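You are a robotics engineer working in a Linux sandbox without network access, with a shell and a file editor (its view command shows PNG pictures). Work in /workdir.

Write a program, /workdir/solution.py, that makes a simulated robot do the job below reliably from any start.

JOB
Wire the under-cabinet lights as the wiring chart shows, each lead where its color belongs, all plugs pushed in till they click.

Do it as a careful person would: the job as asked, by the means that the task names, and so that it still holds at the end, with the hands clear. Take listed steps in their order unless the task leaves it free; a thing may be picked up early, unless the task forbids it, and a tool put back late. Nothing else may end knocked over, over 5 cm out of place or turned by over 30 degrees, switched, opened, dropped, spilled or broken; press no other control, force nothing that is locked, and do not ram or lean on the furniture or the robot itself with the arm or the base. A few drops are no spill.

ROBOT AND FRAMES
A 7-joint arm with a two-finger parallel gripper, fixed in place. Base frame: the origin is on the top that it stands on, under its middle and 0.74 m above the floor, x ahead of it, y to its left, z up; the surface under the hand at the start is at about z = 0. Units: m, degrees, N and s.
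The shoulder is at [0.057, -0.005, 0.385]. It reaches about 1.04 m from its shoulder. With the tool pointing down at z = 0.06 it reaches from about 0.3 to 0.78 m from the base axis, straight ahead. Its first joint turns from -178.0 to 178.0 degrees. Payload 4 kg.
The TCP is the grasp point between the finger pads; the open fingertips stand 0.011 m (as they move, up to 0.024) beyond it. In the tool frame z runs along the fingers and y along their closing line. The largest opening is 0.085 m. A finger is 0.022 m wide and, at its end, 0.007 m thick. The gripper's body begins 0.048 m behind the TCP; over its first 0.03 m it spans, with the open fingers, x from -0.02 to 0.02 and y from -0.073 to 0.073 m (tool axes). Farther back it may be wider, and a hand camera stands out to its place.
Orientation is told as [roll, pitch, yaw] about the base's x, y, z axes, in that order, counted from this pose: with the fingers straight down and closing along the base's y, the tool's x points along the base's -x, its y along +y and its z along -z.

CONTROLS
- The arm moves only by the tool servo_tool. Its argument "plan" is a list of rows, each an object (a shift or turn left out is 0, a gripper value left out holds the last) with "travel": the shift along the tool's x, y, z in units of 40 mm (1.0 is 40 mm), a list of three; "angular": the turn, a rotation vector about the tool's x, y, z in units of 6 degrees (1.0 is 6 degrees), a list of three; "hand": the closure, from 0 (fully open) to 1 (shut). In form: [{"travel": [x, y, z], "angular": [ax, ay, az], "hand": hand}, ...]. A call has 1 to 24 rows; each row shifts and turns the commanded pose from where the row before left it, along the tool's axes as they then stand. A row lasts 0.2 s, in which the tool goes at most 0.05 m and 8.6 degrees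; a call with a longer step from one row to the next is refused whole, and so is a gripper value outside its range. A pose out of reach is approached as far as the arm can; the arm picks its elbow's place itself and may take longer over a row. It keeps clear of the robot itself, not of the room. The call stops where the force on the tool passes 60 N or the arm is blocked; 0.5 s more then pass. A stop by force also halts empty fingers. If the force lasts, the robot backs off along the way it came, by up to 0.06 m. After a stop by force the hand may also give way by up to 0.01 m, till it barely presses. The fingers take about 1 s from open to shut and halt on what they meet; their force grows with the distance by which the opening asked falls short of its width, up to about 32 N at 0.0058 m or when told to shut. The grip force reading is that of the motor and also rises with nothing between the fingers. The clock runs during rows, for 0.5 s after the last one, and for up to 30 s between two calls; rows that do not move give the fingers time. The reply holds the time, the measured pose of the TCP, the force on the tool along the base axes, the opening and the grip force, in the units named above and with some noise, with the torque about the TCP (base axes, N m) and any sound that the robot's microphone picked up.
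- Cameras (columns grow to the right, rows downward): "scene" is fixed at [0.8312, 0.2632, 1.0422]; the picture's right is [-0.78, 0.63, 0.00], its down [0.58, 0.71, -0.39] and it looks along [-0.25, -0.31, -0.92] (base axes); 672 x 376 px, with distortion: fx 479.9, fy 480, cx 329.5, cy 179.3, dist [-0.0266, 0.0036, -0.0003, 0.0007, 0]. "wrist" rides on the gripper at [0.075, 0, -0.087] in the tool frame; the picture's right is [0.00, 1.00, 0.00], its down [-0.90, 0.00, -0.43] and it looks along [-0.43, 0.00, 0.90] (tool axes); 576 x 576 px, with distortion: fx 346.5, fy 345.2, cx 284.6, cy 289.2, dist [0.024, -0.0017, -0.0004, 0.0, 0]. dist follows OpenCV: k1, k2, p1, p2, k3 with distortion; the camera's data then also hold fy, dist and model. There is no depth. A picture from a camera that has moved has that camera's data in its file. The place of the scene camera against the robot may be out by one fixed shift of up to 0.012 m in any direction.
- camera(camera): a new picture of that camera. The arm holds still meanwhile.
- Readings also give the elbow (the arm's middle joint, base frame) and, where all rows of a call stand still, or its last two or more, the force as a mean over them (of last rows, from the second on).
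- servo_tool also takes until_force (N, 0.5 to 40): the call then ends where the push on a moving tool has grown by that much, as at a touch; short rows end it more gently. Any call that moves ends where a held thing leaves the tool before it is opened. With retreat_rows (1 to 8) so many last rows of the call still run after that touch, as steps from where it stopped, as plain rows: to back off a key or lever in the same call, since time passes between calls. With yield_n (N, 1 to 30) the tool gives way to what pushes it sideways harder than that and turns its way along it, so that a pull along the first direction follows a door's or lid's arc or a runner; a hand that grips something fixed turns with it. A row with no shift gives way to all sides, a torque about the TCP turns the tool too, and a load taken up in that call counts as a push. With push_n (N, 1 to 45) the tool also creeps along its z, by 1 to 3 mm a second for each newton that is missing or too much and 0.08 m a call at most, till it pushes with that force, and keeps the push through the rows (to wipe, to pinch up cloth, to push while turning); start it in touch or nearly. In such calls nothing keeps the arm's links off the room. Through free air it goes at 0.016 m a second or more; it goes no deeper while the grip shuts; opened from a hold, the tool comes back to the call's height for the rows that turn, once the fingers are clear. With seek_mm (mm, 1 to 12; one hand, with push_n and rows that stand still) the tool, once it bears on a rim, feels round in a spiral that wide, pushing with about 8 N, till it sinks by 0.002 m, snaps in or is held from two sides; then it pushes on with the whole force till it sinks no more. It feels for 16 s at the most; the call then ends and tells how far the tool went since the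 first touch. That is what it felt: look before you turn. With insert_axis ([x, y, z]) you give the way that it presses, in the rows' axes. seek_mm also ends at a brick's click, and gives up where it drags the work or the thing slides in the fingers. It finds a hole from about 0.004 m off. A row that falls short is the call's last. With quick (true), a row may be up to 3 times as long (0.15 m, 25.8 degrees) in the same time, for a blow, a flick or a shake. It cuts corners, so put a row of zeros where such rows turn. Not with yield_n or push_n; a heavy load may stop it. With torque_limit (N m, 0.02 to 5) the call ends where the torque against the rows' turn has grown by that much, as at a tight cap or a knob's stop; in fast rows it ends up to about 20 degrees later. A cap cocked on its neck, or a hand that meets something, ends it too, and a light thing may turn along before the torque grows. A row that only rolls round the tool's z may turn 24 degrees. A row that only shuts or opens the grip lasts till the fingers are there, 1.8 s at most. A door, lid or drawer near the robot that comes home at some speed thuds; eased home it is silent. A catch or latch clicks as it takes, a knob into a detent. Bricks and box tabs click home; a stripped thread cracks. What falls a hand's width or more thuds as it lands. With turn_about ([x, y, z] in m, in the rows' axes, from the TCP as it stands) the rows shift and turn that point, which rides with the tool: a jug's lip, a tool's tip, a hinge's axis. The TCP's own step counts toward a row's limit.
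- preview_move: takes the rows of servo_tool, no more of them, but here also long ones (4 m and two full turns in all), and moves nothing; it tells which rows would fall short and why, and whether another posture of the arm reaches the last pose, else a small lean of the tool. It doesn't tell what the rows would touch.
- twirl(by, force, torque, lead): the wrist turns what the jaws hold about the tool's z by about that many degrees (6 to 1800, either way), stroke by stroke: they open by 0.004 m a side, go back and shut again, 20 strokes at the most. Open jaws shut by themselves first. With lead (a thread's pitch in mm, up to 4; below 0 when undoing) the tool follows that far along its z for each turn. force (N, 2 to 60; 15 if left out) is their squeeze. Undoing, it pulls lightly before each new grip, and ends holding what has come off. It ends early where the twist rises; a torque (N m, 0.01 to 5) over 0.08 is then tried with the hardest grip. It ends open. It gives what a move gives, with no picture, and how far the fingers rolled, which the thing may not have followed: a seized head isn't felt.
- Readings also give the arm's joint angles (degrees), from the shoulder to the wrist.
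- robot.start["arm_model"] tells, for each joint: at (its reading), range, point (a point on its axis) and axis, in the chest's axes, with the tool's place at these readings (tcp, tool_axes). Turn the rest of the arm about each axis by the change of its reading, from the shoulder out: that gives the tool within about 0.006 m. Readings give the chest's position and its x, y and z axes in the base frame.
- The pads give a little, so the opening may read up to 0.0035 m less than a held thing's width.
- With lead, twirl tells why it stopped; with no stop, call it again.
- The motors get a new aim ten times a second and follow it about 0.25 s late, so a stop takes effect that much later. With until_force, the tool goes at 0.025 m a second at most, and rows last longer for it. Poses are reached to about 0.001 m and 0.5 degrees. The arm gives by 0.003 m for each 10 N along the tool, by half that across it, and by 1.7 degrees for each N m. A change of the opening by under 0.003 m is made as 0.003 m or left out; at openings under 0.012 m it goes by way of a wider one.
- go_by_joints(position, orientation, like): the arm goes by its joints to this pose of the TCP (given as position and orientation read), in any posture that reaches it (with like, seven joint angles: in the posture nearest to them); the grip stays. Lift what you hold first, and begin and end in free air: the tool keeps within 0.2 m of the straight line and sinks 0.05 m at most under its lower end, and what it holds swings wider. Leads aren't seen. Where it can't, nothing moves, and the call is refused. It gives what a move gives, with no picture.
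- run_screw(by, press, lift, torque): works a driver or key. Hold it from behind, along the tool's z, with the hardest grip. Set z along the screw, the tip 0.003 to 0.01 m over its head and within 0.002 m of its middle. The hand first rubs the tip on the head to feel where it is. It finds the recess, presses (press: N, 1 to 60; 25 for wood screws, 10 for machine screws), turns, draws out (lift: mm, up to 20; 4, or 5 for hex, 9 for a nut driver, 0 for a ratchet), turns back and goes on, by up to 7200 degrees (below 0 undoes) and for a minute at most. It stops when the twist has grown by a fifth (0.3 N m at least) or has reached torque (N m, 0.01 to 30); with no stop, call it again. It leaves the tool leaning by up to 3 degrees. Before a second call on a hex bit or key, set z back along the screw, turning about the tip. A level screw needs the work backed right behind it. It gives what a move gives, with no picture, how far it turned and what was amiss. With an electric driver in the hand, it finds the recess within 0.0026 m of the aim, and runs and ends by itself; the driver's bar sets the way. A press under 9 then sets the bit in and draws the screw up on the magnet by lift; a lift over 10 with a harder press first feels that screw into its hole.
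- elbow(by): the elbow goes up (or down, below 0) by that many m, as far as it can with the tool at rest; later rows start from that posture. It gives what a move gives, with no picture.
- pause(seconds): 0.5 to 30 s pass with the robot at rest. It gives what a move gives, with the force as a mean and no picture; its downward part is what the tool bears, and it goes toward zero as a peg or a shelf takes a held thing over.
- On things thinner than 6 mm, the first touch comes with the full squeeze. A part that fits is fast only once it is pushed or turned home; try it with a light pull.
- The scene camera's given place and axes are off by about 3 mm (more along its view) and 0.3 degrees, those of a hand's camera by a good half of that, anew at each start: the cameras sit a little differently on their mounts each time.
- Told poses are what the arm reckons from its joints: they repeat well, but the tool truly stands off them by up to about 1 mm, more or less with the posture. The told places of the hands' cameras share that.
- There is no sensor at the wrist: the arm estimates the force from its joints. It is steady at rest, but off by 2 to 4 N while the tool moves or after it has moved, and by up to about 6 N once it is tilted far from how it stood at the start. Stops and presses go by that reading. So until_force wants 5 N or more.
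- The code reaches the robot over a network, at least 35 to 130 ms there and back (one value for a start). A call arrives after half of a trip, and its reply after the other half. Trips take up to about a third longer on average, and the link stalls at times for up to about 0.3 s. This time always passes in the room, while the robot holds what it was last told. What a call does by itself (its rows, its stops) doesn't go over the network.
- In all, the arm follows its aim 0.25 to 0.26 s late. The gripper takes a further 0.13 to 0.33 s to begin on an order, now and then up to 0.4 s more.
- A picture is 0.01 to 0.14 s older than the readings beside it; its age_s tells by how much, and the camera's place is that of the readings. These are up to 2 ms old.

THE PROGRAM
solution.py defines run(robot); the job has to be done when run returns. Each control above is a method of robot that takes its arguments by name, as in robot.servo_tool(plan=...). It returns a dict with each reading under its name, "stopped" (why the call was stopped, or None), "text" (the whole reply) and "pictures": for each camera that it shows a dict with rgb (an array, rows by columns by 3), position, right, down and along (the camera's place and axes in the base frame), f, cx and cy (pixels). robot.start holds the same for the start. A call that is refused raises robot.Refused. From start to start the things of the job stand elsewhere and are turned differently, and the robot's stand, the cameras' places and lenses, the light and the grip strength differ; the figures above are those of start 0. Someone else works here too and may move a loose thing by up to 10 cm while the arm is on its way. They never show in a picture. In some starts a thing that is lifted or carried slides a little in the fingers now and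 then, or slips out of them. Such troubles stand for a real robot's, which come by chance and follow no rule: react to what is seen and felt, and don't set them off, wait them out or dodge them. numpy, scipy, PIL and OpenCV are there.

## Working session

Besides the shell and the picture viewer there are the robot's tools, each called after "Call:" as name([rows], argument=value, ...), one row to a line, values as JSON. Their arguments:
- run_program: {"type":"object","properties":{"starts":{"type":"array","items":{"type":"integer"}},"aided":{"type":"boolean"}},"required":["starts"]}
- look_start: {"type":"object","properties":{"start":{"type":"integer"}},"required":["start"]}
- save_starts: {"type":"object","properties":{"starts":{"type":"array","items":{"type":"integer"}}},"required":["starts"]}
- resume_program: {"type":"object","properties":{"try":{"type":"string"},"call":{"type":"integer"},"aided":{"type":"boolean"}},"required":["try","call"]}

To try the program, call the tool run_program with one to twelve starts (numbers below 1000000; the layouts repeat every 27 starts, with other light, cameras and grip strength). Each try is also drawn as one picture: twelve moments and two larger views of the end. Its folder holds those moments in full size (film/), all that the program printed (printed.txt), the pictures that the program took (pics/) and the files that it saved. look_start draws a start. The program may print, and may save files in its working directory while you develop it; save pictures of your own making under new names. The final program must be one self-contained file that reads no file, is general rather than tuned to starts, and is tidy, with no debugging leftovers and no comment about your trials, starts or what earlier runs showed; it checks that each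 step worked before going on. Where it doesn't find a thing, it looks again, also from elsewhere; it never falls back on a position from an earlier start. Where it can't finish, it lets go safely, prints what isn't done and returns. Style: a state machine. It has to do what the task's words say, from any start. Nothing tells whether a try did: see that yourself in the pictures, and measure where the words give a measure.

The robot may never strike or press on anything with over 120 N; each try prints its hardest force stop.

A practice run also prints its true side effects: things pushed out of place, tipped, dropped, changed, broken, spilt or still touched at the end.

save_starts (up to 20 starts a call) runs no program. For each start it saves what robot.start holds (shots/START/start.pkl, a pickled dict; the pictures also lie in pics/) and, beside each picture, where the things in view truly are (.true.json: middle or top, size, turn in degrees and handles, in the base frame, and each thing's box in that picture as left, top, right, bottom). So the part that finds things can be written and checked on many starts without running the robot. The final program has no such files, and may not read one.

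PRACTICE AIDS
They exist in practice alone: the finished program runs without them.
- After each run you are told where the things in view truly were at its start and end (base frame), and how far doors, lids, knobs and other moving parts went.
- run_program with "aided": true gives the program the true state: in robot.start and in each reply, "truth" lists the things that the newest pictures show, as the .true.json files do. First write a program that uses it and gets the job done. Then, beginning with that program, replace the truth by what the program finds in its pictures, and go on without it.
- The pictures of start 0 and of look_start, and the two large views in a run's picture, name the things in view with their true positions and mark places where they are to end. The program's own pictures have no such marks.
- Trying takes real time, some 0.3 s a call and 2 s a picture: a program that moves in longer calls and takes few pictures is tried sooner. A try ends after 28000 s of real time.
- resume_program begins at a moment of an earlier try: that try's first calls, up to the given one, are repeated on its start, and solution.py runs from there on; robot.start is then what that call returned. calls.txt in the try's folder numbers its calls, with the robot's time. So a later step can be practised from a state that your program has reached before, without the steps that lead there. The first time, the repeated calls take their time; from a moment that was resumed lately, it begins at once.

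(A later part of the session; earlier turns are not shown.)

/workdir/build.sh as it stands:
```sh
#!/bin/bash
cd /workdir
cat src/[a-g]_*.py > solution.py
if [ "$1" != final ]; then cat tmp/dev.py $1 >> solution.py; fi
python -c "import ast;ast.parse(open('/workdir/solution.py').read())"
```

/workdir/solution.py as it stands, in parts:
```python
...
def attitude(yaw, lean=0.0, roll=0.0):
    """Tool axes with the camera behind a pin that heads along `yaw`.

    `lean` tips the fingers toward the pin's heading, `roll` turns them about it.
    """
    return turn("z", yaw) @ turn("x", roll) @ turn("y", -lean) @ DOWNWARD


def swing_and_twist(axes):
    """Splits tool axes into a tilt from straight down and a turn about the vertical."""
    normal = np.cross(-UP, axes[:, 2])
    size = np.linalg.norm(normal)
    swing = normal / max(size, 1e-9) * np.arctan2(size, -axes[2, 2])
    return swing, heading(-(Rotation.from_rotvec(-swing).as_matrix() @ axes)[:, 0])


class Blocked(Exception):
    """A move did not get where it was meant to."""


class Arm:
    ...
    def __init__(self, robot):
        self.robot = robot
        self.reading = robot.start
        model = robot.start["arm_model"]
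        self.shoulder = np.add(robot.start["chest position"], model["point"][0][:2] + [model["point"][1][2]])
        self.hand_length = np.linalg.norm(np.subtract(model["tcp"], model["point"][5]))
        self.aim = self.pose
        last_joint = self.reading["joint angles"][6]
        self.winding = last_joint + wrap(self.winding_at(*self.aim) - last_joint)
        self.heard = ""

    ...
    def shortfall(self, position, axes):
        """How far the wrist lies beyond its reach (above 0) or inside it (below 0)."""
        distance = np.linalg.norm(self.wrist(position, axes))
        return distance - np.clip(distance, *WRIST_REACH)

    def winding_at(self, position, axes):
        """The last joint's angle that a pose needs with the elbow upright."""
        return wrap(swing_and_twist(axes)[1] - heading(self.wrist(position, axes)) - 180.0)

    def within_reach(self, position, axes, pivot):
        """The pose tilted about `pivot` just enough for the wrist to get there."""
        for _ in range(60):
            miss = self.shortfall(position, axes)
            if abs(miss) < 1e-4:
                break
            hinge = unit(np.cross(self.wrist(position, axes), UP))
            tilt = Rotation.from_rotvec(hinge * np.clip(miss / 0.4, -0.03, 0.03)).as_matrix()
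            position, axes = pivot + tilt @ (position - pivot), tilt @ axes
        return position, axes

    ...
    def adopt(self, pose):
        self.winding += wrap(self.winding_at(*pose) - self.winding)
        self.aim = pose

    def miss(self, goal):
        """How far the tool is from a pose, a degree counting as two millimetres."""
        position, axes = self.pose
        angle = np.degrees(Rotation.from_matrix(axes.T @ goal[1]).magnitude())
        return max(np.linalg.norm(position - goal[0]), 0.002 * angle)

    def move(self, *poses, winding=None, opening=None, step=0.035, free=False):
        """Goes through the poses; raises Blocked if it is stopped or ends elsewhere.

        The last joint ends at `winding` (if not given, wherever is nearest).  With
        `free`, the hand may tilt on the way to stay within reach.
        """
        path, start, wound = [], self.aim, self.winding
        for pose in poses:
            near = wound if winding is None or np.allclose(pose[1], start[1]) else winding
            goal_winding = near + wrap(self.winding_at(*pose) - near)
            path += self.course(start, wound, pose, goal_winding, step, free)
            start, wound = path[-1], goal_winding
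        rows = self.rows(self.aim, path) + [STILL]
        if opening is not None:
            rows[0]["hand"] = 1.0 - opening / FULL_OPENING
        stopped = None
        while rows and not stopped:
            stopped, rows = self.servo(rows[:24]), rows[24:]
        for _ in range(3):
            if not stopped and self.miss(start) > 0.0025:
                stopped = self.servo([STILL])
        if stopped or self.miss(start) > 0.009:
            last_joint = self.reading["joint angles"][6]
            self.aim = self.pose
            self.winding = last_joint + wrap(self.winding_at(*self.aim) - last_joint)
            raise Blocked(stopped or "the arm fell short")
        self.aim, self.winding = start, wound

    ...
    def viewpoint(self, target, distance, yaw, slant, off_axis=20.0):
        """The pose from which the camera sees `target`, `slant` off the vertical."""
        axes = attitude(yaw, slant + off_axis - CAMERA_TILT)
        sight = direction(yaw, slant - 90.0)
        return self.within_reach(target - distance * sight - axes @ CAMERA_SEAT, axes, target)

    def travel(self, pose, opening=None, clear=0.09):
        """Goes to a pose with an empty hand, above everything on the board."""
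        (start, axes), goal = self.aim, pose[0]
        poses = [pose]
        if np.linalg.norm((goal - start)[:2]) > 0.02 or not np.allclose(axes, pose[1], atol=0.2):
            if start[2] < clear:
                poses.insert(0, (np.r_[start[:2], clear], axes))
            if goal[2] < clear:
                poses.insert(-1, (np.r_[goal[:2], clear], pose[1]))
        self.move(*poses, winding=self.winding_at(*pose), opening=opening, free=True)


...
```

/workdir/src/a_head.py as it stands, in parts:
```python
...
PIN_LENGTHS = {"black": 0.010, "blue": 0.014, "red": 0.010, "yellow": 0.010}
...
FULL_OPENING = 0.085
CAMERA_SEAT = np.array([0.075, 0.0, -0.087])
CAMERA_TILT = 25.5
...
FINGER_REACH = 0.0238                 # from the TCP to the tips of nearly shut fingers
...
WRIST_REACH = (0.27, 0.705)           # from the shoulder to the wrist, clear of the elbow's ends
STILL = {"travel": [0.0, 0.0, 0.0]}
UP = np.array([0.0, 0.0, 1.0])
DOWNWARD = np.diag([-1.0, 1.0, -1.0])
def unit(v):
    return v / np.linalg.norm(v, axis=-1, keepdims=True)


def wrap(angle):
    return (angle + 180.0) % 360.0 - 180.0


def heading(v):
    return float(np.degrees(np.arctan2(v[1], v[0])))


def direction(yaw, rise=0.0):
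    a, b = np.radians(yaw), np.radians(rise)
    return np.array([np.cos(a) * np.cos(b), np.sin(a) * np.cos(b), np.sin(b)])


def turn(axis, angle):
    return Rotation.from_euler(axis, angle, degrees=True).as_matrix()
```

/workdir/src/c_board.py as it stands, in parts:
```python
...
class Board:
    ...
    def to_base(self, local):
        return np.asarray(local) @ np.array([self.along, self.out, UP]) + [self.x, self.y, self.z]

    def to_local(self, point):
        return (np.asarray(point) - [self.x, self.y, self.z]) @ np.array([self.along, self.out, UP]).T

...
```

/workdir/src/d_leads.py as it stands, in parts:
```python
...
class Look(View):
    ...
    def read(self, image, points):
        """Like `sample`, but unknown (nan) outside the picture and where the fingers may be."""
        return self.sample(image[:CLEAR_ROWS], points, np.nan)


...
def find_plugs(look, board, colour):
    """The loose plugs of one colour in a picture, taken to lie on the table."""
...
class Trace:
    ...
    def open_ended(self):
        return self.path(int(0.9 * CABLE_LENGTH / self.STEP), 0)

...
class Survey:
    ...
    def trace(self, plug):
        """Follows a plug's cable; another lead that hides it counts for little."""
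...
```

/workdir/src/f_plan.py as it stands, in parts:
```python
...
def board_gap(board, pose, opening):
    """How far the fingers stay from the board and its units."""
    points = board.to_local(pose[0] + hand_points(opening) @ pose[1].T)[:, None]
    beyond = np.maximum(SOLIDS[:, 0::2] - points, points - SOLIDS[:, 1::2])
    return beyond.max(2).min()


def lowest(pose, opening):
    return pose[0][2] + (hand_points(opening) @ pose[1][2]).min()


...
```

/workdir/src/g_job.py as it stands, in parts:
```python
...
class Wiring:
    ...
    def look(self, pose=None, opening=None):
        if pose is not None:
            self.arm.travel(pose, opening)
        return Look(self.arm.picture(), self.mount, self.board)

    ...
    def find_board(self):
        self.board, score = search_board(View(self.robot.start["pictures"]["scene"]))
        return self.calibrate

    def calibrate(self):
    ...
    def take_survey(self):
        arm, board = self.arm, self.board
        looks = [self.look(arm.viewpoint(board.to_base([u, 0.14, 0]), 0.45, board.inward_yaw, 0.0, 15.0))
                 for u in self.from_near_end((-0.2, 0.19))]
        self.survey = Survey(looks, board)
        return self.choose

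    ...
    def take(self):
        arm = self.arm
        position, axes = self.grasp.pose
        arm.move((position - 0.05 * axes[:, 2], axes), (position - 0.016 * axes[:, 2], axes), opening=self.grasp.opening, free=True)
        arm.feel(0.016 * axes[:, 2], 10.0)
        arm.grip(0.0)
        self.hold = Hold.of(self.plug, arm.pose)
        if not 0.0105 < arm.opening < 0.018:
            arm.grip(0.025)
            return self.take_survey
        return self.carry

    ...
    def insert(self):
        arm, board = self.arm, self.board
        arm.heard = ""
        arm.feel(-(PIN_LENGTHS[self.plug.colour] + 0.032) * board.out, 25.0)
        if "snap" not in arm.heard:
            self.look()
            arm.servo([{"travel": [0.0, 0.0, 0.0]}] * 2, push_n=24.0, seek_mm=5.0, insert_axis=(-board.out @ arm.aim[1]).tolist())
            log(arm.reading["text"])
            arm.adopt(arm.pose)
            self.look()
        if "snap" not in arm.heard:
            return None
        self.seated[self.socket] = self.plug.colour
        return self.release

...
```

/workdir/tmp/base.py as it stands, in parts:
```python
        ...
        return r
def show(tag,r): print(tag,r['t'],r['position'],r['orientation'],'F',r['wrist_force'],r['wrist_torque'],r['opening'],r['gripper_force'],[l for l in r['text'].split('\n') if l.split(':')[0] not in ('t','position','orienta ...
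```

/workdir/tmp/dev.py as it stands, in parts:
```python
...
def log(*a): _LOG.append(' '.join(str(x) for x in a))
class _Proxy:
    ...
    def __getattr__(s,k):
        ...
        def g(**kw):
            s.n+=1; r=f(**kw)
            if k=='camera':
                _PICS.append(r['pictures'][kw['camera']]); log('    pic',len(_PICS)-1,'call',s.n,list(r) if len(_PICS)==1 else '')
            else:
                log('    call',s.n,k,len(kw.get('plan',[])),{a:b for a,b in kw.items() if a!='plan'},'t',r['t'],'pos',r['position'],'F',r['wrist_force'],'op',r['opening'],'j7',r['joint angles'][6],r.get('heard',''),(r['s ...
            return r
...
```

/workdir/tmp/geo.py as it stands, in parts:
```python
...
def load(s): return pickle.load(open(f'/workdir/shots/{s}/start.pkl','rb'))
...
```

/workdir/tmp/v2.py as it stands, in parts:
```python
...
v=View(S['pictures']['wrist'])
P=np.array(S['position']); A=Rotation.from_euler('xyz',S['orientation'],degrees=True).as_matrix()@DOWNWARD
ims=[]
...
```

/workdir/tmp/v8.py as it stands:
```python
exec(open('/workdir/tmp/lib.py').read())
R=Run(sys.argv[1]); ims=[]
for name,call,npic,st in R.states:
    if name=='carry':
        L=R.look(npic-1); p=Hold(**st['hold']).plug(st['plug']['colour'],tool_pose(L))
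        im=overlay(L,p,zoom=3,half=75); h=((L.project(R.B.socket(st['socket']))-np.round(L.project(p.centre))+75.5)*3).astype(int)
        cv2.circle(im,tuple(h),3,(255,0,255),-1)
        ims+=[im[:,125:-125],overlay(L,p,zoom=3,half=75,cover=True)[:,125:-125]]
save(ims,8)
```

```bash
cd /workdir; cat > src/e_arm.py <<'EOF'
# ---------------------------------------------------------------- the arm

def attitude(yaw, lean=0.0, roll=0.0):
    """Tool axes with the camera behind a pin that heads along `yaw`.

    `lean` tips the fingers toward the pin's heading, `roll` turns them about it.
    """
    return turn("z", yaw) @ turn("x", roll) @ turn("y", -lean) @ DOWNWARD


def swing_and_twist(axes):
    """Splits tool axes into a tilt from straight down and a turn about the vertical."""
    normal = np.cross(-UP, axes[:, 2])
    size = np.linalg.norm(normal)
    swing = normal / max(size, 1e-9) * np.arctan2(size, -axes[2, 2])
    return swing, heading(-(Rotation.from_rotvec(-swing).as_matrix() @ axes)[:, 0])


class Blocked(Exception):
    """A move did not get where it was meant to."""


class Arm:
    """Moves the tool.  A pose is a position and a matrix whose columns are the tool's axes."""

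    def __init__(self, robot):
        self.robot = robot
        self.reading = robot.start
        model = robot.start["arm_model"]
        self.shoulder = np.add(robot.start["chest position"], model["point"][0][:2] + [model["point"][1][2]])
        self.hand_length = np.linalg.norm(np.subtract(model["tcp"], model["point"][5]))
        self.aim = self.pose              # the pose that the tool was last sent to
        self.heard = ""

    @property
    def pose(self):
        axes = Rotation.from_euler("xyz", self.reading["orientation"], degrees=True).as_matrix()
        return np.array(self.reading["position"], float), axes @ DOWNWARD

    @property
    def opening(self):
        return self.reading["opening"]

    @property
    def winding(self):
        last_joint = self.reading["joint angles"][6]
        return last_joint + wrap(self.winding_at(*self.aim) - last_joint)

    def wrist(self, position, axes):
        return position - self.hand_length * axes[:, 2] - self.shoulder

    def shortfall(self, position, axes):
        """How far the wrist lies beyond its reach (above 0) or inside it (below 0)."""
        distance = np.linalg.norm(self.wrist(position, axes))
        return distance - np.clip(distance, *WRIST_REACH)

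    def winding_at(self, position, axes):
        """The last joint's angle that a pose needs with the elbow upright."""
        return wrap(swing_and_twist(axes)[1] - heading(self.wrist(position, axes)) - 180.0)

    def within_reach(self, position, axes, pivot):
        """The pose tilted about `pivot` just enough for the wrist to get there."""
        for _ in range(60):
            miss = self.shortfall(position, axes)
            if abs(miss) < 1e-4:
                break
            hinge = unit(np.cross(self.wrist(position, axes), UP))
            tilt = Rotation.from_rotvec(hinge * np.clip(miss / 0.4, -0.03, 0.03)).as_matrix()
            position, axes = pivot + tilt @ (position - pivot), tilt @ axes
        return position, axes

    def course(self, start, goal, sweep, step):
        """Poses along a straight line, over which the last joint turns by about `sweep`."""
        (p0, a0), (p1, a1) = start, goal
        (s0, t0), (s1, t1) = swing_and_twist(a0), swing_and_twist(a1)
        sweep += wrap(heading(self.wrist(p1, a1)) - heading(self.wrist(p0, a0)))
        twist = sweep + wrap(t1 - t0 - sweep)
        angle = np.hypot(twist, np.degrees(np.linalg.norm(s1 - s0)))
        count = int(np.ceil(max(np.linalg.norm(p1 - p0) / step, angle / 7.0, 1.0)))
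        return [(p0 + share * (p1 - p0),
                 Rotation.from_rotvec(s0 + share * (s1 - s0)).as_matrix() @ attitude(t0 + share * twist))
                for share in np.arange(1, count + 1) / count]

    def rows(self, poses):
        rows, (position, axes) = [], self.aim
        for goal, goal_axes in poses:
            spin = Rotation.from_matrix(axes.T @ goal_axes).as_rotvec()
            parts = int(np.ceil(max(np.degrees(np.linalg.norm(spin)) / 8.4, 1.0)))
            shift = (goal - position) / parts
            for _ in range(parts):
                rows.append({"travel": (axes.T @ shift / 0.04).tolist(),
                             "angular": (np.degrees(spin) / parts / 6.0).tolist()})
                axes = axes @ Rotation.from_rotvec(spin / parts).as_matrix()
            position = goal
        return rows

    def servo(self, rows, **options):
        self.reading = self.robot.servo_tool(plan=rows, **options)
        self.heard += str(self.reading.get("heard", ""))
        if self.reading["stopped"]:
            self.aim = self.pose
        return self.reading["stopped"]

    def follow(self, path, opening=None):
        rows = self.rows(path) + [STILL]
        if opening is not None:
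            rows[0]["hand"] = 1.0 - opening / FULL_OPENING
        for first in range(0, len(rows), 24):
            if self.servo(rows[first:first + 24]):
                raise Blocked(self.reading["stopped"])
        self.aim = path[-1]

    def miss(self, goal):
        """How far the tool is from a pose, a degree counting as two millimetres."""
        position, axes = self.pose
        angle = np.degrees(Rotation.from_matrix(axes.T @ goal[1]).magnitude())
        return max(np.linalg.norm(position - goal[0]), 0.002 * angle)

    def move(self, *poses, winding=None, opening=None, step=0.035):
        """Goes through the poses, tilting where reach needs it; raises Blocked if it ends elsewhere.

        The last joint ends near `winding` (if not given, near where it is).
        """
        path, start, wound = [], self.aim, self.winding
        for pose in poses:
            near = wound if winding is None or np.allclose(pose[1], start[1]) else winding
            sweep = near + wrap(self.winding_at(*pose) - near) - wound
            path += [self.within_reach(p, a, p) for p, a in self.course(start, pose, sweep, step)]
            start, wound = pose, wound + sweep
        self.follow(path, opening)
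        for _ in range(2):
            if self.miss(path[-1]) > 0.002:
                self.aim = self.pose
                self.follow(self.course(self.aim, path[-1], 0.0, 0.005))
        if self.miss(path[-1]) > 0.008:
            self.aim = self.pose
            raise Blocked("the arm fell short")

    def shift(self, offset, **options):
        self.move((self.aim[0] + offset, self.aim[1]), **options)

    def feel(self, offset, force):
        """Shifts slowly until the push has grown by `force`, then eases off.  Tells whether it touched."""
        position, axes = self.aim
        step = max(0.002, np.linalg.norm(offset) / 20)
        path = self.course(self.aim, (position + offset, axes), 0.0, step)
        if self.servo(self.rows(path), until_force=force):
            return True
        self.aim = path[-1]
        held_back = (self.aim[0] - self.pose[0]) @ unit(offset)
        if held_back > 0.003:
            self.follow([(self.aim[0] - held_back * unit(offset), axes)])
        return held_back > 0.003

    def grip(self, opening):
        self.servo([{"hand": 1.0 - opening / FULL_OPENING}])

    def picture(self, camera="wrist"):
        return self.robot.camera(camera=camera)["pictures"][camera]

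    def viewpoint(self, target, distance, yaw, slant, off_axis=20.0):
        """The pose from which the camera sees `target`, `slant` off the vertical."""
        axes = attitude(yaw, slant + off_axis - CAMERA_TILT)
        sight = direction(yaw, slant - 90.0)
        return self.within_reach(target - distance * sight - axes @ CAMERA_SEAT, axes, target)

    def travel(self, pose, opening=None, clear=0.1):
        """Goes to a pose with an empty hand, above everything on the board."""
        (start, axes), goal = self.aim, pose[0]
        poses = [pose]
        if np.linalg.norm((goal - start)[:2]) > 0.02 or not np.allclose(axes, pose[1], atol=0.2):
            if start[2] < clear:
                poses.insert(0, (np.r_[start[:2], clear], axes))
            if goal[2] < clear:
                poses.insert(-1, (np.r_[goal[:2], clear], pose[1]))
        self.move(*poses, winding=self.winding_at(*pose), opening=opening)


EOF
python - <<'EOF'
s=open('/workdir/src/g_job.py').read()
s=s.replace(", free=True)",")").replace("arm.adopt(arm.pose)","arm.aim = arm.pose")
open('/workdir/src/g_job.py','w').write(s)
EOF
cat > tmp/lg.sh <<'EOF'
#!/bin/bash
# state-level log
for d in "$@"; do echo "== $d"; grep -E "^< |^[A-Za-z<].*(Error|Blocked)|^!" /workdir/runs/$d/log.txt | grep -vE "^< (take_survey|release|find_board|carry)" | sed -E 's/np.float64//g; s/ cpu [0-9.]+//; s/([0-9]\.[0-9])[0-9]{2,}/\1/g; s/ +/ /g' | cut -c1-170; done
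EOF
chmod +x tmp/lg.sh; ./build.sh
```

```text
(no output)
```

Call:
run_program(starts=[0,18])

```text
start 0: the program ran to its end; ended at 216 s after 117 calls; force stops 0; side effects: light signal a is still touched; picture: runs/015_start0/film.png
truly, at the start (base frame, m): black lead middle [0.592, -0.154, 0.003]; black plug middle [0.715, -0.265, 0.007], turned -156.0 degrees; black plug middle [0.468, -0.042, 0.007], turned -163.0 degrees; blue lead middle [0.651, -0.14, 0.003]; blue plug middle [0.778, -0.252, 0.007], turned -171.0 degrees; blue plug middle [0.525, -0.028, 0.007], turned -180.0 degrees; red lead middle [0.769, -0.143, 0.003]; red plug middle [0.873, -0.274, 0.007], turned -172.0 degrees; red plug middle [0.666, -0.012, 0.007], turned -161.0 degrees; yellow lead middle [0.319, 0.12, 0.003]; yellow plug middle [0.454, 0.023, 0.007], turned 78.0 degrees; yellow plug middle [0.184, 0.218, 0.007], turned 73.0 degrees; yellow lead middle [0.447, 0.236, 0.003]; yellow plug middle [0.573, 0.127, 0.007], turned 73.0 degrees; yellow plug middle [0.32, 0.344, 0.007], turned 69.0 degrees; yellow lead middle [0.402, 0.193, 0.003]
truly, at the end (base frame, m): black lead middle [0.698, -0.17, 0.02]; black plug middle [0.692, -0.284, 0.032], turned -38.0 degrees; black plug middle [0.596, -0.188, 0.033], turned -144.0 degrees; blue lead middle [0.661, -0.126, 0.02]; blue plug middle [0.644, -0.232, 0.033], turned 83.0 degrees; blue plug middle [0.566, -0.162, 0.032], turned -152.0 degrees; red lead middle [0.769, -0.143, 0.003]; red plug middle [0.873, -0.274, 0.007], turned -172.0 degrees; red plug middle [0.666, -0.012, 0.007], turned -161.0 degrees; yellow lead middle [0.395, 0.135, 0.02]; yellow plug middle [0.37, 0.038, 0.032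], turned 45.0 degrees; yellow plug middle [0.285, 0.123, 0.033], turned -154.0 degrees; yellow lead middle [0.447, 0.236, 0.003]; yellow plug middle [0.573, 0.127, 0.007], turned 73.0 degrees; yellow plug middle [0.32, 0.344, 0.007], turned 69.0 degrees; yellow lead middle [0.402, 0.193, 0.003]
seated 5 calls 117 t 215.7

start 18: the program ran to its end; ended at 385 s after 225 calls; force stops 0; side effects: none; picture: runs/015_start18/film.png
truly, at the start (base frame, m): black lead middle [0.55, -0.105, 0.003]; black plug middle [0.684, -0.205, 0.007], turned -151.0 degrees; black plug middle [0.417, -0.005, 0.007], turned -158.0 degrees; blue lead middle [0.638, -0.093, 0.003]; blue plug middle [0.76, -0.21, 0.007], turned -173.0 degrees; blue plug middle [0.517, 0.024, 0.007], turned 178.0 degrees; red lead middle [0.667, -0.053, 0.003]; red plug middle [0.794, -0.16, 0.007], turned -160.0 degrees; red plug middle [0.539, 0.054, 0.007], turned -150.0 degrees; yellow lead middle [0.234, 0.221, 0.003]; yellow plug middle [0.368, 0.122, 0.007], turned 75.0 degrees; yellow plug middle [0.1, 0.321, 0.007], turned 73.0 degrees; yellow lead middle [0.358, 0.298, 0.003]; yellow plug middle [0.479, 0.183, 0.007], turned 70.0 degrees; yellow plug middle [0.237, 0.413, 0.007], turned 66.0 degrees; yellow lead middle [0.482, 0.283, 0.003]
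truly, at the end (base frame, m): black lead middle [0.627, -0.1, 0.017]; black plug middle [0.621, -0.213, 0.032], turned 21.0 degrees; black plug middle [0.526, -0.118, 0.032], turned -158.0 degrees; blue lead middle [0.591, -0.059, 0.018]; blue plug middle [0.57, -0.165, 0.032], turned 14.0 degrees; blue plug middle [0.496, -0.091, 0.032], turned 176.0 degrees; red lead middle [0.465, 0.058, 0.019]; red plug middle [0.469, -0.061, 0.032], turned 55.0 degrees; red plug middle [0.356, 0.052, 0.032], turned -118.0 degrees; yellow lead middle [0.324, 0.205, 0.019]; yellow plug middle [0.299, 0.108, 0.032], turned 120.0 degrees; yellow plug middle [0.215, 0.193, 0.033], turned -152.0 degrees; yellow lead middle [0.268, 0.251, 0.023]; yellow plug middle [0.271, 0.137, 0.033], turned 41.0 degrees; yellow plug middle [0.144, 0.264, 0.032], turned -104.0 degrees; yellow lead middle [0.438, 0.091, 0.019]
seated 12 calls 225 t 385.1
```

```bash
cd /workdir; tmp/lg.sh 015_start0 015_start18 | grep -v "< insert => release"; tail -22 runs/015_start0/log.txt | cut -c1-500 | grep -v "  pic"; python tmp/v8.py 015_start0
```

```text
== 015_start0
< calibrate Board(x=(0.4), y=(-0.0), yaw=(134.9), z=(-0.0)) [ 0.6 -1.6 -1.4 0.7 4.5 -1.9] 23 => take_survey
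< choose black [-296.8 43.4 7.9] yaw -178 rise -0 sc 0.77 -> driver OUT => inspect
< inspect black [-297.7 43.4 6.8] yaw -177 rise -0 sc 0.89 -> driver OUT grasp cost 0.64 op 0.0 low 1.7 => take
< take [-2.2 0. 24.7] 8.0 op 0.0 => carry
< choose black [-31.0 55.1 7.9] yaw 24 rise -0 sc 0.83 -> dimmer IN[11] => inspect
< inspect black [-31.4 53.8 6.8] yaw 25 rise -0 sc 0.84 -> dimmer IN grasp cost 0.74 op 0.0 low 4.9 => take
< take [-0.9 0. 22.0] 0.1 op 0.0 => carry
< choose yellow [90.8 60.8 7.9] yaw -171 rise -0 sc 0.77 -> splitter 2[11] => inspect
< inspect yellow [89.8 61.4 6.7] yaw -170 rise 0 sc 0.84 -> splitter 2 grasp cost 0.00 op 0.0 low 1.7 => take
< take [-1.7 0. 19.3] -0.2 op 0.0 => carry
< choose yellow [396.6 37.1 7.9] yaw 39 rise -0 sc 0.82 -> puck 2[27, 268, 661, 816, 1276] => inspect
< inspect yellow [396.8 36.7 6.7] yaw 39 rise 0 sc 0.78 -> puck 2 grasp cost 0.10 op 0.0 low 1.7 => take
< take [-1.4 -0. 20.9] 8.1 op 0.0 => carry
< choose blue [ 2.1 76.0 8.0] yaw 3 rise 0 sc 0.82 -> dimmer SENSOR[27, 268, 661, 816, 1276] => inspect
< inspect blue [ 1.1 75.3 6.7] yaw 2 rise 0 sc 0.89 -> dimmer SENSOR grasp cost 0.00 op 0.0 low 1.7 => take
< take [-1.8 -0. 19.0] -0.0 op 0.0 => carry
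< choose blue [-359.1 95.2 7.9] yaw 151 rise -0 sc 0.81 -> sensor OUT[8] => inspect
< inspect blue [-360.4 94.8 6.7 ] yaw 151 rise 0 sc 0.92 -> sensor OUT grasp cost 3.18 op 0.0 low 1.7 => take
< take [-1.7 0. 25.4] 0.2 op 0.0 => carry
< insert => None
== 015_start18
< calibrate Board(x=(0.4), y=(-0.0), yaw=(134.9), z=(0.0)) [-0.0 1.2 0.6 0.8 0.3 0.9] 23 => take_survey
< choose black [-332.7 63.2 7.9] yaw -173 rise -0 sc 0.76 -> driver OUT => inspect
< inspect black [-334.0 63.0 6.8] yaw -172 rise 0 sc 0.88 -> driver OUT grasp cost 0.00 op 0.0 low 2.4 => take
< take [-2.6 -0. 18.7] -0.2 op 0.0 => carry
< choose black [-36.5 44.8 8.0] yaw 33 rise 0 sc 0.78 -> dimmer IN[6] => inspect
< inspect black [-37.4 44.7 6.7] yaw 34 rise 0 sc 0.82 -> dimmer IN grasp cost 0.00 op 0.0 low 2.4 => take
< take [-0.5 -0. 19.0] 0.1 op 0.0 => carry
< choose yellow [121.4 70.1 7.9] yaw -172 rise -0 sc 0.79 -> splitter 2[6] => inspect
< inspect yellow [120.6 70.7 6.7] yaw -171 rise 0 sc 0.84 -> splitter 2 grasp cost 0.03 op 0.0 low 2.4 => take
< take [-0.9 -0. 19.0] -0.1 op 0.0 => carry
< choose yellow [402.0 55.4 7.9] yaw 35 rise -0 sc 0.82 -> puck 2[20, 420, 1017, 1889, 2713] => inspect
< inspect yellow [404.4 55.6 6.7] yaw 35 rise 0 sc 0.82 -> puck 2 grasp cost 0.10 op 0.0 low 2.4 => take
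< take [-1.7 0. 20.1] 8.2 op 0.0 => carry
< choose blue [-55.8 107.6 7.9] yaw 2 rise -0 sc 0.86 -> dimmer SENSOR[20, 420, 1017, 1889, 2713] => inspect
< inspect blue [-54.6 107.9 6.7] yaw 1 rise -0 sc 0.92 -> dimmer SENSOR grasp cost 0.00 op 0.0 low 2.4 => take
< take [-0.9 -0. 18.6] 0.0 op 0.0 => carry
< choose blue [-375.2 116.0 7.9] yaw 165 rise -0 sc 0.82 -> sensor OUT[5] => inspect
< inspect blue [-376.0 115.7 6.8] yaw 165 rise -0 sc 0.93 -> sensor OUT grasp cost 0.10 op 0.0 low 2.4 => take
< take [-1.4 0. 19.4] 7.9 op 0.0 => carry
< choose red [-47.6 144.23 7.9 ] yaw 5 rise 0 sc 0.85 -> splitter IN[5] => inspect
< inspect red [-47.4 144.7 6.7] yaw 5 rise 0 sc 0.85 -> splitter IN grasp cost 0.00 op 0.0 low 2.4 => take
< take [-0.7 -0. 19.5] -0.1 op 0.0 => carry
< choose red [-157.9 183.7 7.9] yaw -174 rise 0 sc 0.83 -> dimmer OUT[4] => inspect
< inspect red [-158.4 184.4 6.7] yaw -175 rise -0 sc 0.93 -> dimmer OUT grasp cost 0.00 op 0.0 low 2.4 => take
< take [-1.7 -0. 18.5] 0.0 op 0.0 => carry
< choose yellow [416.7 182.8 7.9] yaw 2 rise 0 sc 0.82 -> puck 3[4] => inspect
< inspect yellow [419.6 184.2 6.7] yaw 1 rise 0 sc 0.83 -> puck 3 grasp cost 0.00 op 0.0 low 2.4 => take
< take [-1.5 -0. 19.4] -0.0 op 0.0 => carry
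< choose yellow [133.7 191.5 7.9] yaw -167 rise -0 sc 0.78 -> splitter 3[16, 779, 928] => inspect
< inspect yellow [133.1 192.2 6.7] yaw -167 rise 0 sc 0.86 -> splitter 3 grasp cost 0.10 op 0.0 low 2.4 => take
< take [-2.2 0. 20.9] 7.9 op 0.0 => carry
< choose yellow [ -8.3 229.5 7.9] yaw 168 rise -0 sc 0.82 -> puck 1[16, 779, 928] => inspect
< inspect yellow [ -9.1 229.6 6.7] yaw 168 rise 0 sc 0.91 -> puck 1 grasp cost 0.00 op 0.0 low 2.4 => take
< take [-1.9 -0. 18.9 ] 0.2 op 0.0 => carry
< choose yellow [194.7 257.2 7.9] yaw -32 rise -0 sc 0.80 -> splitter 1[4] => inspect
< inspect yellow [195.4 258.2 6.7] yaw -32 rise 0 sc 0.90 -> splitter 1 grasp cost 0.00 op 0.0 low 2.4 => take
< take [-1.7 -0. 18.0] -0.0 op 0.0 => carry
< choose yellow [195.4 258.2 6.7] yaw -32 rise 0 sc 0.90 -> splitter 1[4] => None
< carry  => insert cpu 0.1
> insert
    call 114 servo_tool 21 {'until_force': 25.0} t 198.1 pos [0.6452, -0.2315, 0.0599] F [1.4, -0.1, -0.1] op 0.0133 j7 42.3  stopped in row 19: the force on the tool changed by as much as was asked; the commanded pose now lies on the row's line, as far along as the tool got
    call 116 servo_tool 2 {'push_n': 24.0, 'seek_mm': 5.0, 'insert_axis': [-0.9993619895549269, -0.016733031546614215, -0.031553438609409894]} t 215.7 pos [0.6419, -0.2349, 0.0596] F [2.3, -1.6, 0.2] op 0.0133 j7 49.3  stopped in row 2: it sank and bears again, or is held from two sides; the commanded pose is now the measured one
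t: 215.7
position: [0.6419, -0.2349, 0.0596]
orientation: [-0.5, 11.5, -133.9]
wrist_force: [2.3, -1.6, 0.2]
mean force: [8.03, 5.97, -0.04]
wrist_torque: [0.36, 0.55, -0.07]
opening: 0.0133
gripper_force: 31.8
joint angles: [-47.2, 72.6, -45.9, 67.5, 41.7, 52.5, 49.3]
elbow: [0.3259, -0.299, 0.5151]
joints allow a turn about the tool's z of: [280.0, -140.0]
the tool went since the first touch: [-0.0035, -0.0036, -0.0004]
chest position: [0.0, 0.0, 0.3847]
chest axes: [[1.0, -0.0001, 0.0], [0.0001, 1.0, 0.0], [0.0, 0.0, 1.0]]
stopped in row 2: it sank and bears again, or is held from two sides; the commanded pose is now the measured one
< insert  => None cpu 0.1
```

View /workdir/runs/015_start18/film.png

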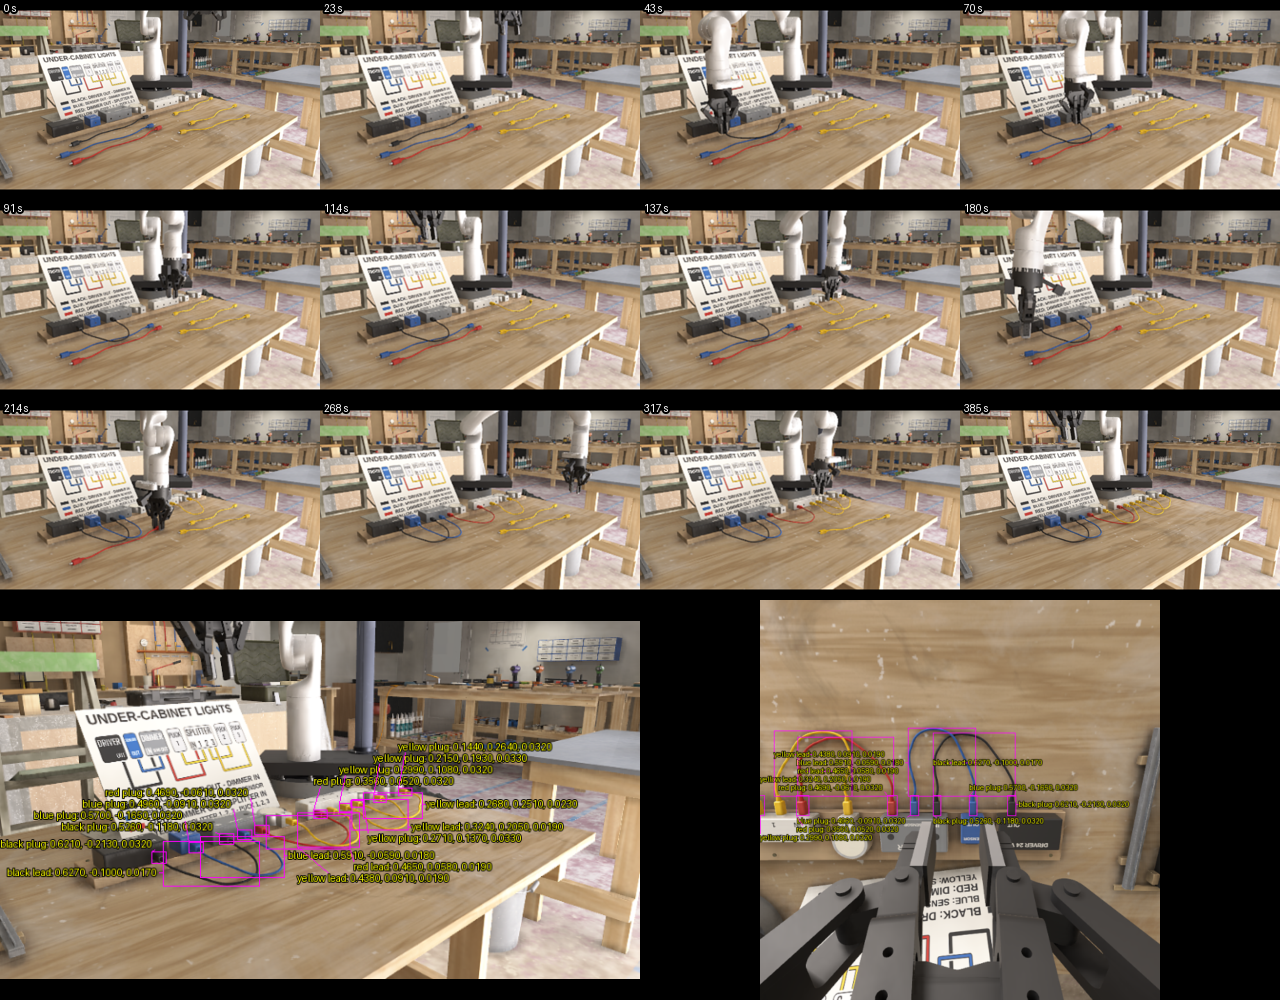

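View /workdir/tmp/a.png

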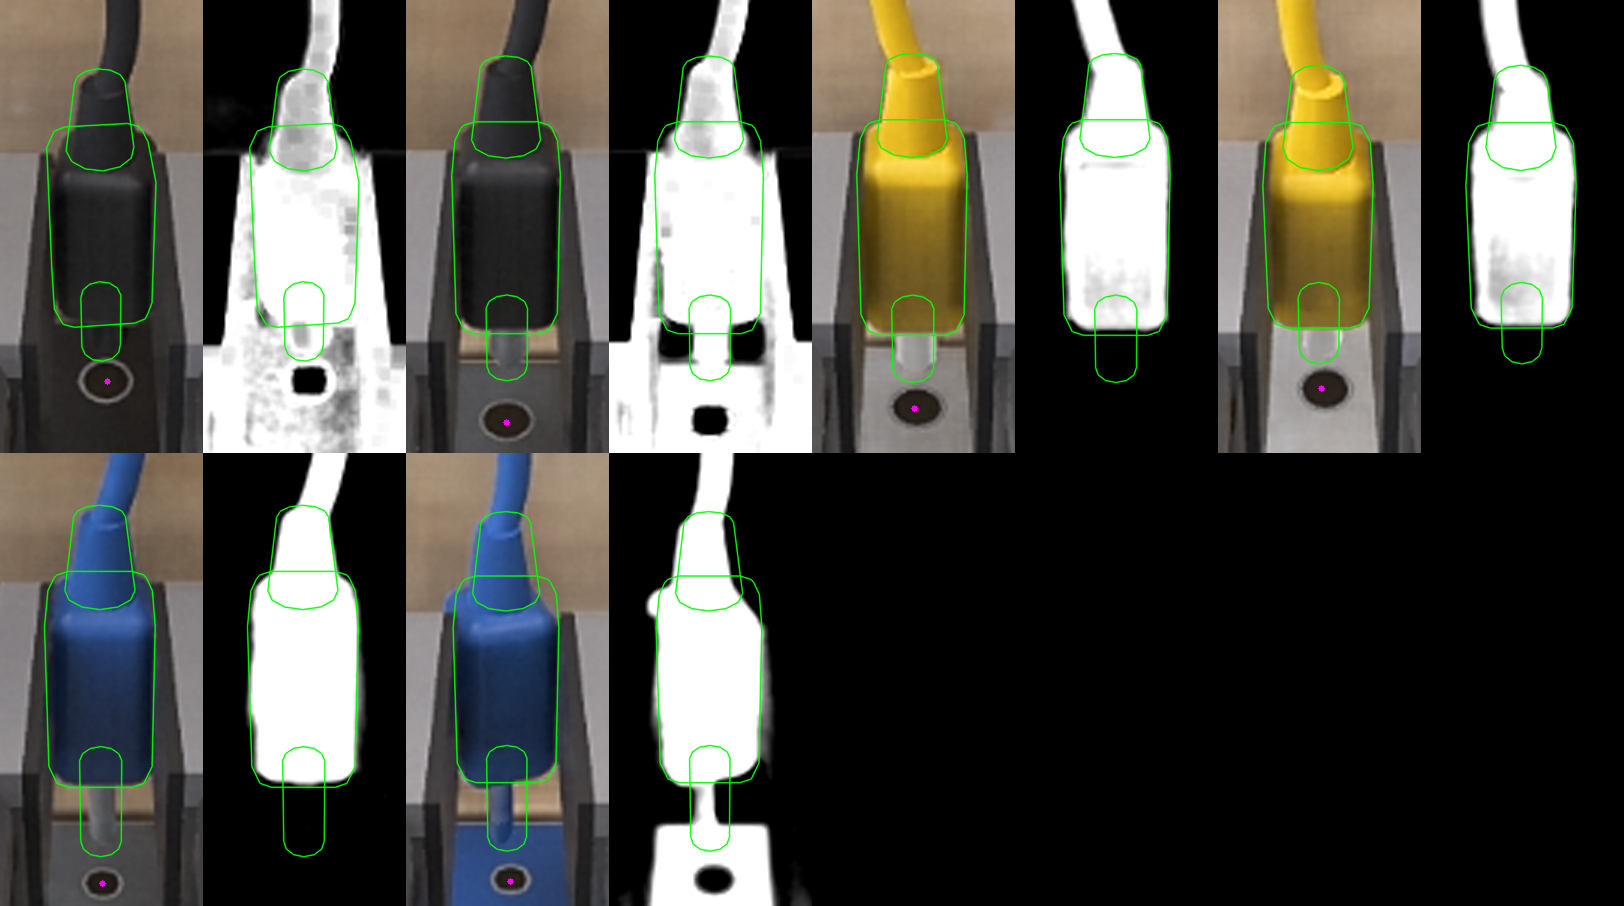

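```bash
cd /workdir; python - <<'EOF'
import json,glob,collections
c=collections.Counter()
for f in glob.glob('shots/*/pics/*.true.json'):
    J=json.load(open(f))
    for t in J['things']: c[t['name']]+=1
print(c, J.keys())
EOF
cat > tmp/x2.py <<'EOF'
def experiment(w):
    arm=w.arm; w.find_board(); w.calibrate(); w.take_survey(); board=w.board
    plugs=[p for c in PIN_LENGTHS for p in w.survey.plugs(c)]
    plugs.sort(key=lambda p:board.to_local(p.centre)[1])
    print([(p.colour,np.round(board.to_local(p.centre)[:2]*1000)) for p in plugs[:5]])
    for p,force in zip(plugs[:3],(5,8,5)):
        u,n,_=board.to_local(p.centre)
        best=None
        for lean in (0,10,20,30):
          for off in (0,0.003,0.006,0.009):
            A=attitude(board.inward_yaw,lean)
            P=p.centre+off*board.out-A@[0,0,FINGER_REACH]; P[2]+=0.013-lowest((P,A),0.0)
            if lean: P-=board.out*0.011*np.cos(np.radians(lean))*0.0
            g=board_gap(board,(P,A),0.0)
            if g>0.001 and best is None and arm.shortfall(P,A)==0: best=(P,A,lean,off,g)
        if best is None: print('none',p.colour,u,n); continue
        P,A,lean,off,g=best
        arm.travel((P+0.03*UP,A),opening=0.0); w.look()
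        t=arm.feel(-0.036*UP,force); F=arm.reading['wrist_force']; z=lowest(arm.pose,0.0)
        arm.shift(-0.0015*UP); F2=arm.reading['wrist_force']; w.look()
        arm.shift(0.045*board.out,step=0.006); F3=arm.reading['wrist_force']; w.look()
        arm.shift(0.05*UP)
        L=w.look(arm.viewpoint(p.centre+0.03*board.out,0.25,board.inward_yaw,0))
        q=min(find_plugs(L,board,p.colour),key=lambda q:np.linalg.norm(q.centre-p.centre))
        print(p.colour,round(n*1000),'lean',lean,off,'touch',t,round(z*1000,1),F,F2,F3,'moved',np.round(board.to_local(q.centre)*1000-[u*1000,n*1000,0]),round(wrap(q.yaw-p.yaw)))
EOF
./build.sh tmp/x2.py
```

```text
Counter({'yellow plug': 220, 'yellow lead': 162, 'red plug': 108, 'black plug': 106, 'blue plug': 106, 'black lead': 54, 'blue lead': 54, 'red lead': 54}) dict_keys(['time_s', 'things'])
```

Call:
run_program(starts=[25,14])

```text
start 25: the program ran to its end; ended at 54 s after 38 calls; force stops 0; side effects: none; picture: runs/016_start25/film.png
truly, at the start (base frame, m): black lead middle [0.528, -0.071, 0.003]; black plug middle [0.662, -0.17, 0.007], turned -150.0 degrees; black plug middle [0.393, 0.027, 0.007], turned -157.0 degrees; blue lead middle [0.603, -0.187, 0.003]; blue plug middle [0.725, -0.303, 0.007], turned -173.0 degrees; blue plug middle [0.481, -0.07, 0.007], turned 178.0 degrees; red lead middle [0.638, -0.079, 0.003]; red plug middle [0.749, -0.203, 0.007], turned -168.0 degrees; red plug middle [0.527, 0.045, 0.007], turned -158.0 degrees; yellow lead middle [0.253, 0.236, 0.003]; yellow plug middle [0.364, 0.111, 0.007], turned 63.0 degrees; yellow plug middle [0.142, 0.36, 0.007], turned 61.0 degrees; yellow lead middle [0.45, 0.212, 0.003]; yellow plug middle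 [0.579, 0.106, 0.007], turned 62.0 degrees; yellow plug middle [0.321, 0.317, 0.007], turned 56.0 degrees; yellow lead middle [0.378, 0.32, 0.003]
truly, at the end (base frame, m): black lead middle [0.529, -0.07, 0.003]; black plug middle [0.662, -0.17, 0.007], turned -103.0 degrees; black plug middle [0.398, 0.034, 0.007], turned -94.0 degrees; blue lead middle [0.603, -0.186, 0.003]; blue plug middle [0.725, -0.303, 0.007], turned -148.0 degrees; blue plug middle [0.483, -0.067, 0.007], turned -155.0 degrees; red lead middle [0.638, -0.079, 0.003]; red plug middle [0.749, -0.203, 0.007], turned -168.0 degrees; red plug middle [0.527, 0.045, 0.007], turned -158.0 degrees; yellow lead middle [0.253, 0.236, 0.003]; yellow plug middle [0.364, 0.111, 0.007], turned 63.0 degrees; yellow plug middle [0.142, 0.36, 0.007], turned 61.0 degrees; yellow lead middle [0.45, 0.212, 0.003]; yellow plug middle [0.579, 0.106, 0.007], turned 62.0 degrees; yellow plug middle [0.321, 0.317, 0.007], turned 56.0 degrees; yellow lead middle [0.378, 0.32, 0.003]
[('blue', array([-97.,  16.])), ('black', array([38., 22.])), ('blue', array([-429.,   23.])), ('yellow', array([117.,  60.])), ('black', array([-293.,   73.]))]
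blue 16 lean 0 0.006 touch True 13.0 [-0.6, 0.4, 1.8] [-1.2, 0.3, 3.8] [-0.7, 0.1, -0.2] moved [1. 2. 8.] -2
black 22 lean 0 0 touch True 12.9 [-0.2, 0.9, 1.6] [-0.5, 0.8, 3.7] [-1.3, -0.7, -0.8] moved [2. 8. 8.] -1
none blue -0.4285120995137157 0.02325140357214654
seated 0 calls 38 t 53.7

start 14: the program ran to its end; ended at 57 s after 39 calls; force stops 0; side effects: none; picture: runs/016_start14/film.png
truly, at the start (base frame, m): black lead middle [0.387, -0.048, 0.003]; black plug middle [0.293, -0.183, 0.007], turned 167.0 degrees; black plug middle [0.499, 0.076, 0.007], turned 152.0 degrees; blue lead middle [0.3, -0.113, 0.003]; blue plug middle [0.21, -0.253, 0.007], turned 105.0 degrees; blue plug middle [0.413, 0.012, 0.007], turned 77.0 degrees; red lead middle [0.431, -0.183, 0.003]; red plug middle [0.297, -0.282, 0.007], turned 96.0 degrees; red plug middle [0.565, -0.083, 0.007], turned 107.0 degrees; yellow lead middle [0.673, 0.238, 0.003]; yellow plug middle [0.555, 0.12, 0.007], turned -23.0 degrees; yellow plug middle [0.79, 0.357, 0.007], turned -25.0 degrees; yellow lead middle [0.7, 0.121, 0.003]; yellow plug middle [0.619, -0.025, 0.007], turned -5.0 degrees; yellow plug middle [0.781, 0.266, 0.007], turned -9.0 degrees; yellow lead middle [0.713, 0.029, 0.003]
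truly, at the end (base frame, m): black lead middle [0.388, -0.048, 0.003]; black plug middle [0.293, -0.183, 0.007], turned -171.0 degrees; black plug middle [0.503, 0.072, 0.007], turned 168.0 degrees; blue lead middle [0.3, -0.113, 0.003]; blue plug middle [0.21, -0.253, 0.007], turned 110.0 degrees; blue plug middle [0.413, 0.012, 0.007], turned 90.0 degrees; red lead middle [0.431, -0.183, 0.003]; red plug middle [0.297, -0.282, 0.007], turned 96.0 degrees; red plug middle [0.565, -0.083, 0.007], turned 107.0 degrees; yellow lead middle [0.673, 0.238, 0.003]; yellow plug middle [0.555, 0.12, 0.007], turned -23.0 degrees; yellow plug middle [0.79, 0.357, 0.007], turned -25.0 degrees; yellow lead middle [0.7, 0.121, 0.003]; yellow plug middle [0.619, -0.025, 0.007], turned -5.0 degrees; yellow plug middle [0.781, 0.266, 0.007], turned -9.0 degrees; yellow lead middle [0.713, 0.029, 0.003]
[('blue', array([-107.,   10.])), ('black', array([ 2., 25.])), ('yellow', array([403.,  31.])), ('yellow', array([74., 32.])), ('blue', array([-432.,   52.]))]
blue 10 lean 10 0.009 touch True 10.5 [-0.9, 0.3, 0.6] [-0.9, 0.1, 3.2] [0.5, 1.8, 0.7] moved [ 1. -2.  8.] 0
black 25 lean 0 0 touch True 13.2 [0.5, 0.8, 0.4] [-0.3, 0.5, 4.3] [0.3, 2.0, -1.3] moved [0. 5. 8.] -7
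none yellow 0.40256608325694426 0.03099050041290314
seated 0 calls 39 t 57.0
```

```bash
cd /workdir; cat > tmp/x3.py <<'EOF'
def experiment(w):
    arm=w.arm; w.find_board(); w.calibrate(); w.take_survey(); board=w.board
    def path_of(colour,k=0):
        p=sorted(w.survey.plugs(colour),key=lambda p:board.to_local(p.centre)[0])[k]
        pa=w.survey.trace(p).open_ended(); return p,np.c_[pa,np.full(len(pa),board.z)]
    def tipped(point,A,floor,op):
        P=point-A@[0,0,FINGER_REACH]; P[2]+=board.z+floor-lowest((P,A),op); return P
    def show(c): print('  ',c,[np.round(board.to_local(p.centre)[:2]*1000) for p in w.survey.plugs(c)])
    # (a) press on the red cable and drag across
    p,path=path_of('red'); show('red')
    A=attitude(board.inward_yaw); P=tipped(path[8],A,0.004,0.0)
    arm.travel((P+0.02*UP,A),opening=0.0); arm.feel(-0.026*UP,6); arm.shift(-0.002*UP); F=arm.reading['wrist_force']
    arm.shift(0.05*board.out,step=0.006); print('a',F,arm.reading['wrist_force'],lowest(arm.pose,0)); w.look(); arm.shift(0.05*UP)
    # (d) hook behind the blue cable
    p,path=path_of('blue',-1); loc=board.to_local(path); k=int(np.argmax(loc[:35,1])); print('hook at',k,loc[k]*1000); show('blue')
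    for roll in (20,-20):
        A=attitude(board.yaw,0,roll)
        if A[:,2]@board.out<0: break
    P=tipped(board.to_base([loc[k,0],0.014,0]),A,0.001,0.0); print('gap',board_gap(board,(P,A),0.0))
    arm.travel((P-0.03*A[:,2],A),opening=0.0); t=arm.feel(0.033*A[:,2],6); print('d',t,lowest(arm.pose,0),arm.reading['wrist_force']); w.look()
    arm.shift(0.07*board.out+0.0005*UP,step=0.008); w.look(); arm.shift(0.05*UP)
    w.take_survey(); show('red'); show('blue')
    # (c) pinch the yellow cable and tow
    p,path=path_of('yellow',-1); show('yellow'); yaw=heading(path[5]-path[9])
    A=attitude(yaw); P=tipped(path[7],A,0.0,0.016)
    arm.travel((P+0.02*UP,A),opening=0.016); t=arm.feel(-0.024*UP,6); arm.shift(0.0008*UP); arm.grip(0.0)
    print('c',t,lowest(arm.pose,0),arm.opening,arm.reading['wrist_force']); arm.shift(0.02*UP); w.look(); arm.shift(0.06*board.out-0.05*board.along,step=0.015); print(arm.opening); arm.shift(-0.016*UP); arm.grip(0.016); arm.shift(0.05*UP)
    # (b) press on a plug and drag along it
    p,path=path_of('black',0); show('black')
    A=attitude(p.yaw); P=tipped(p.centre,A,0.013,0.0)
    arm.travel((P+0.02*UP,A),opening=0.0); arm.feel(-0.026*UP,6); arm.shift(-0.002*UP); F=arm.reading['wrist_force']
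    arm.shift(0.03*p.axis,step=0.006); print('b',F,arm.reading['wrist_force']); arm.shift(0.05*UP)
    w.take_survey(); show('yellow'); show('black')
EOF
./build.sh tmp/x3.py
```

```text
(no output)
```

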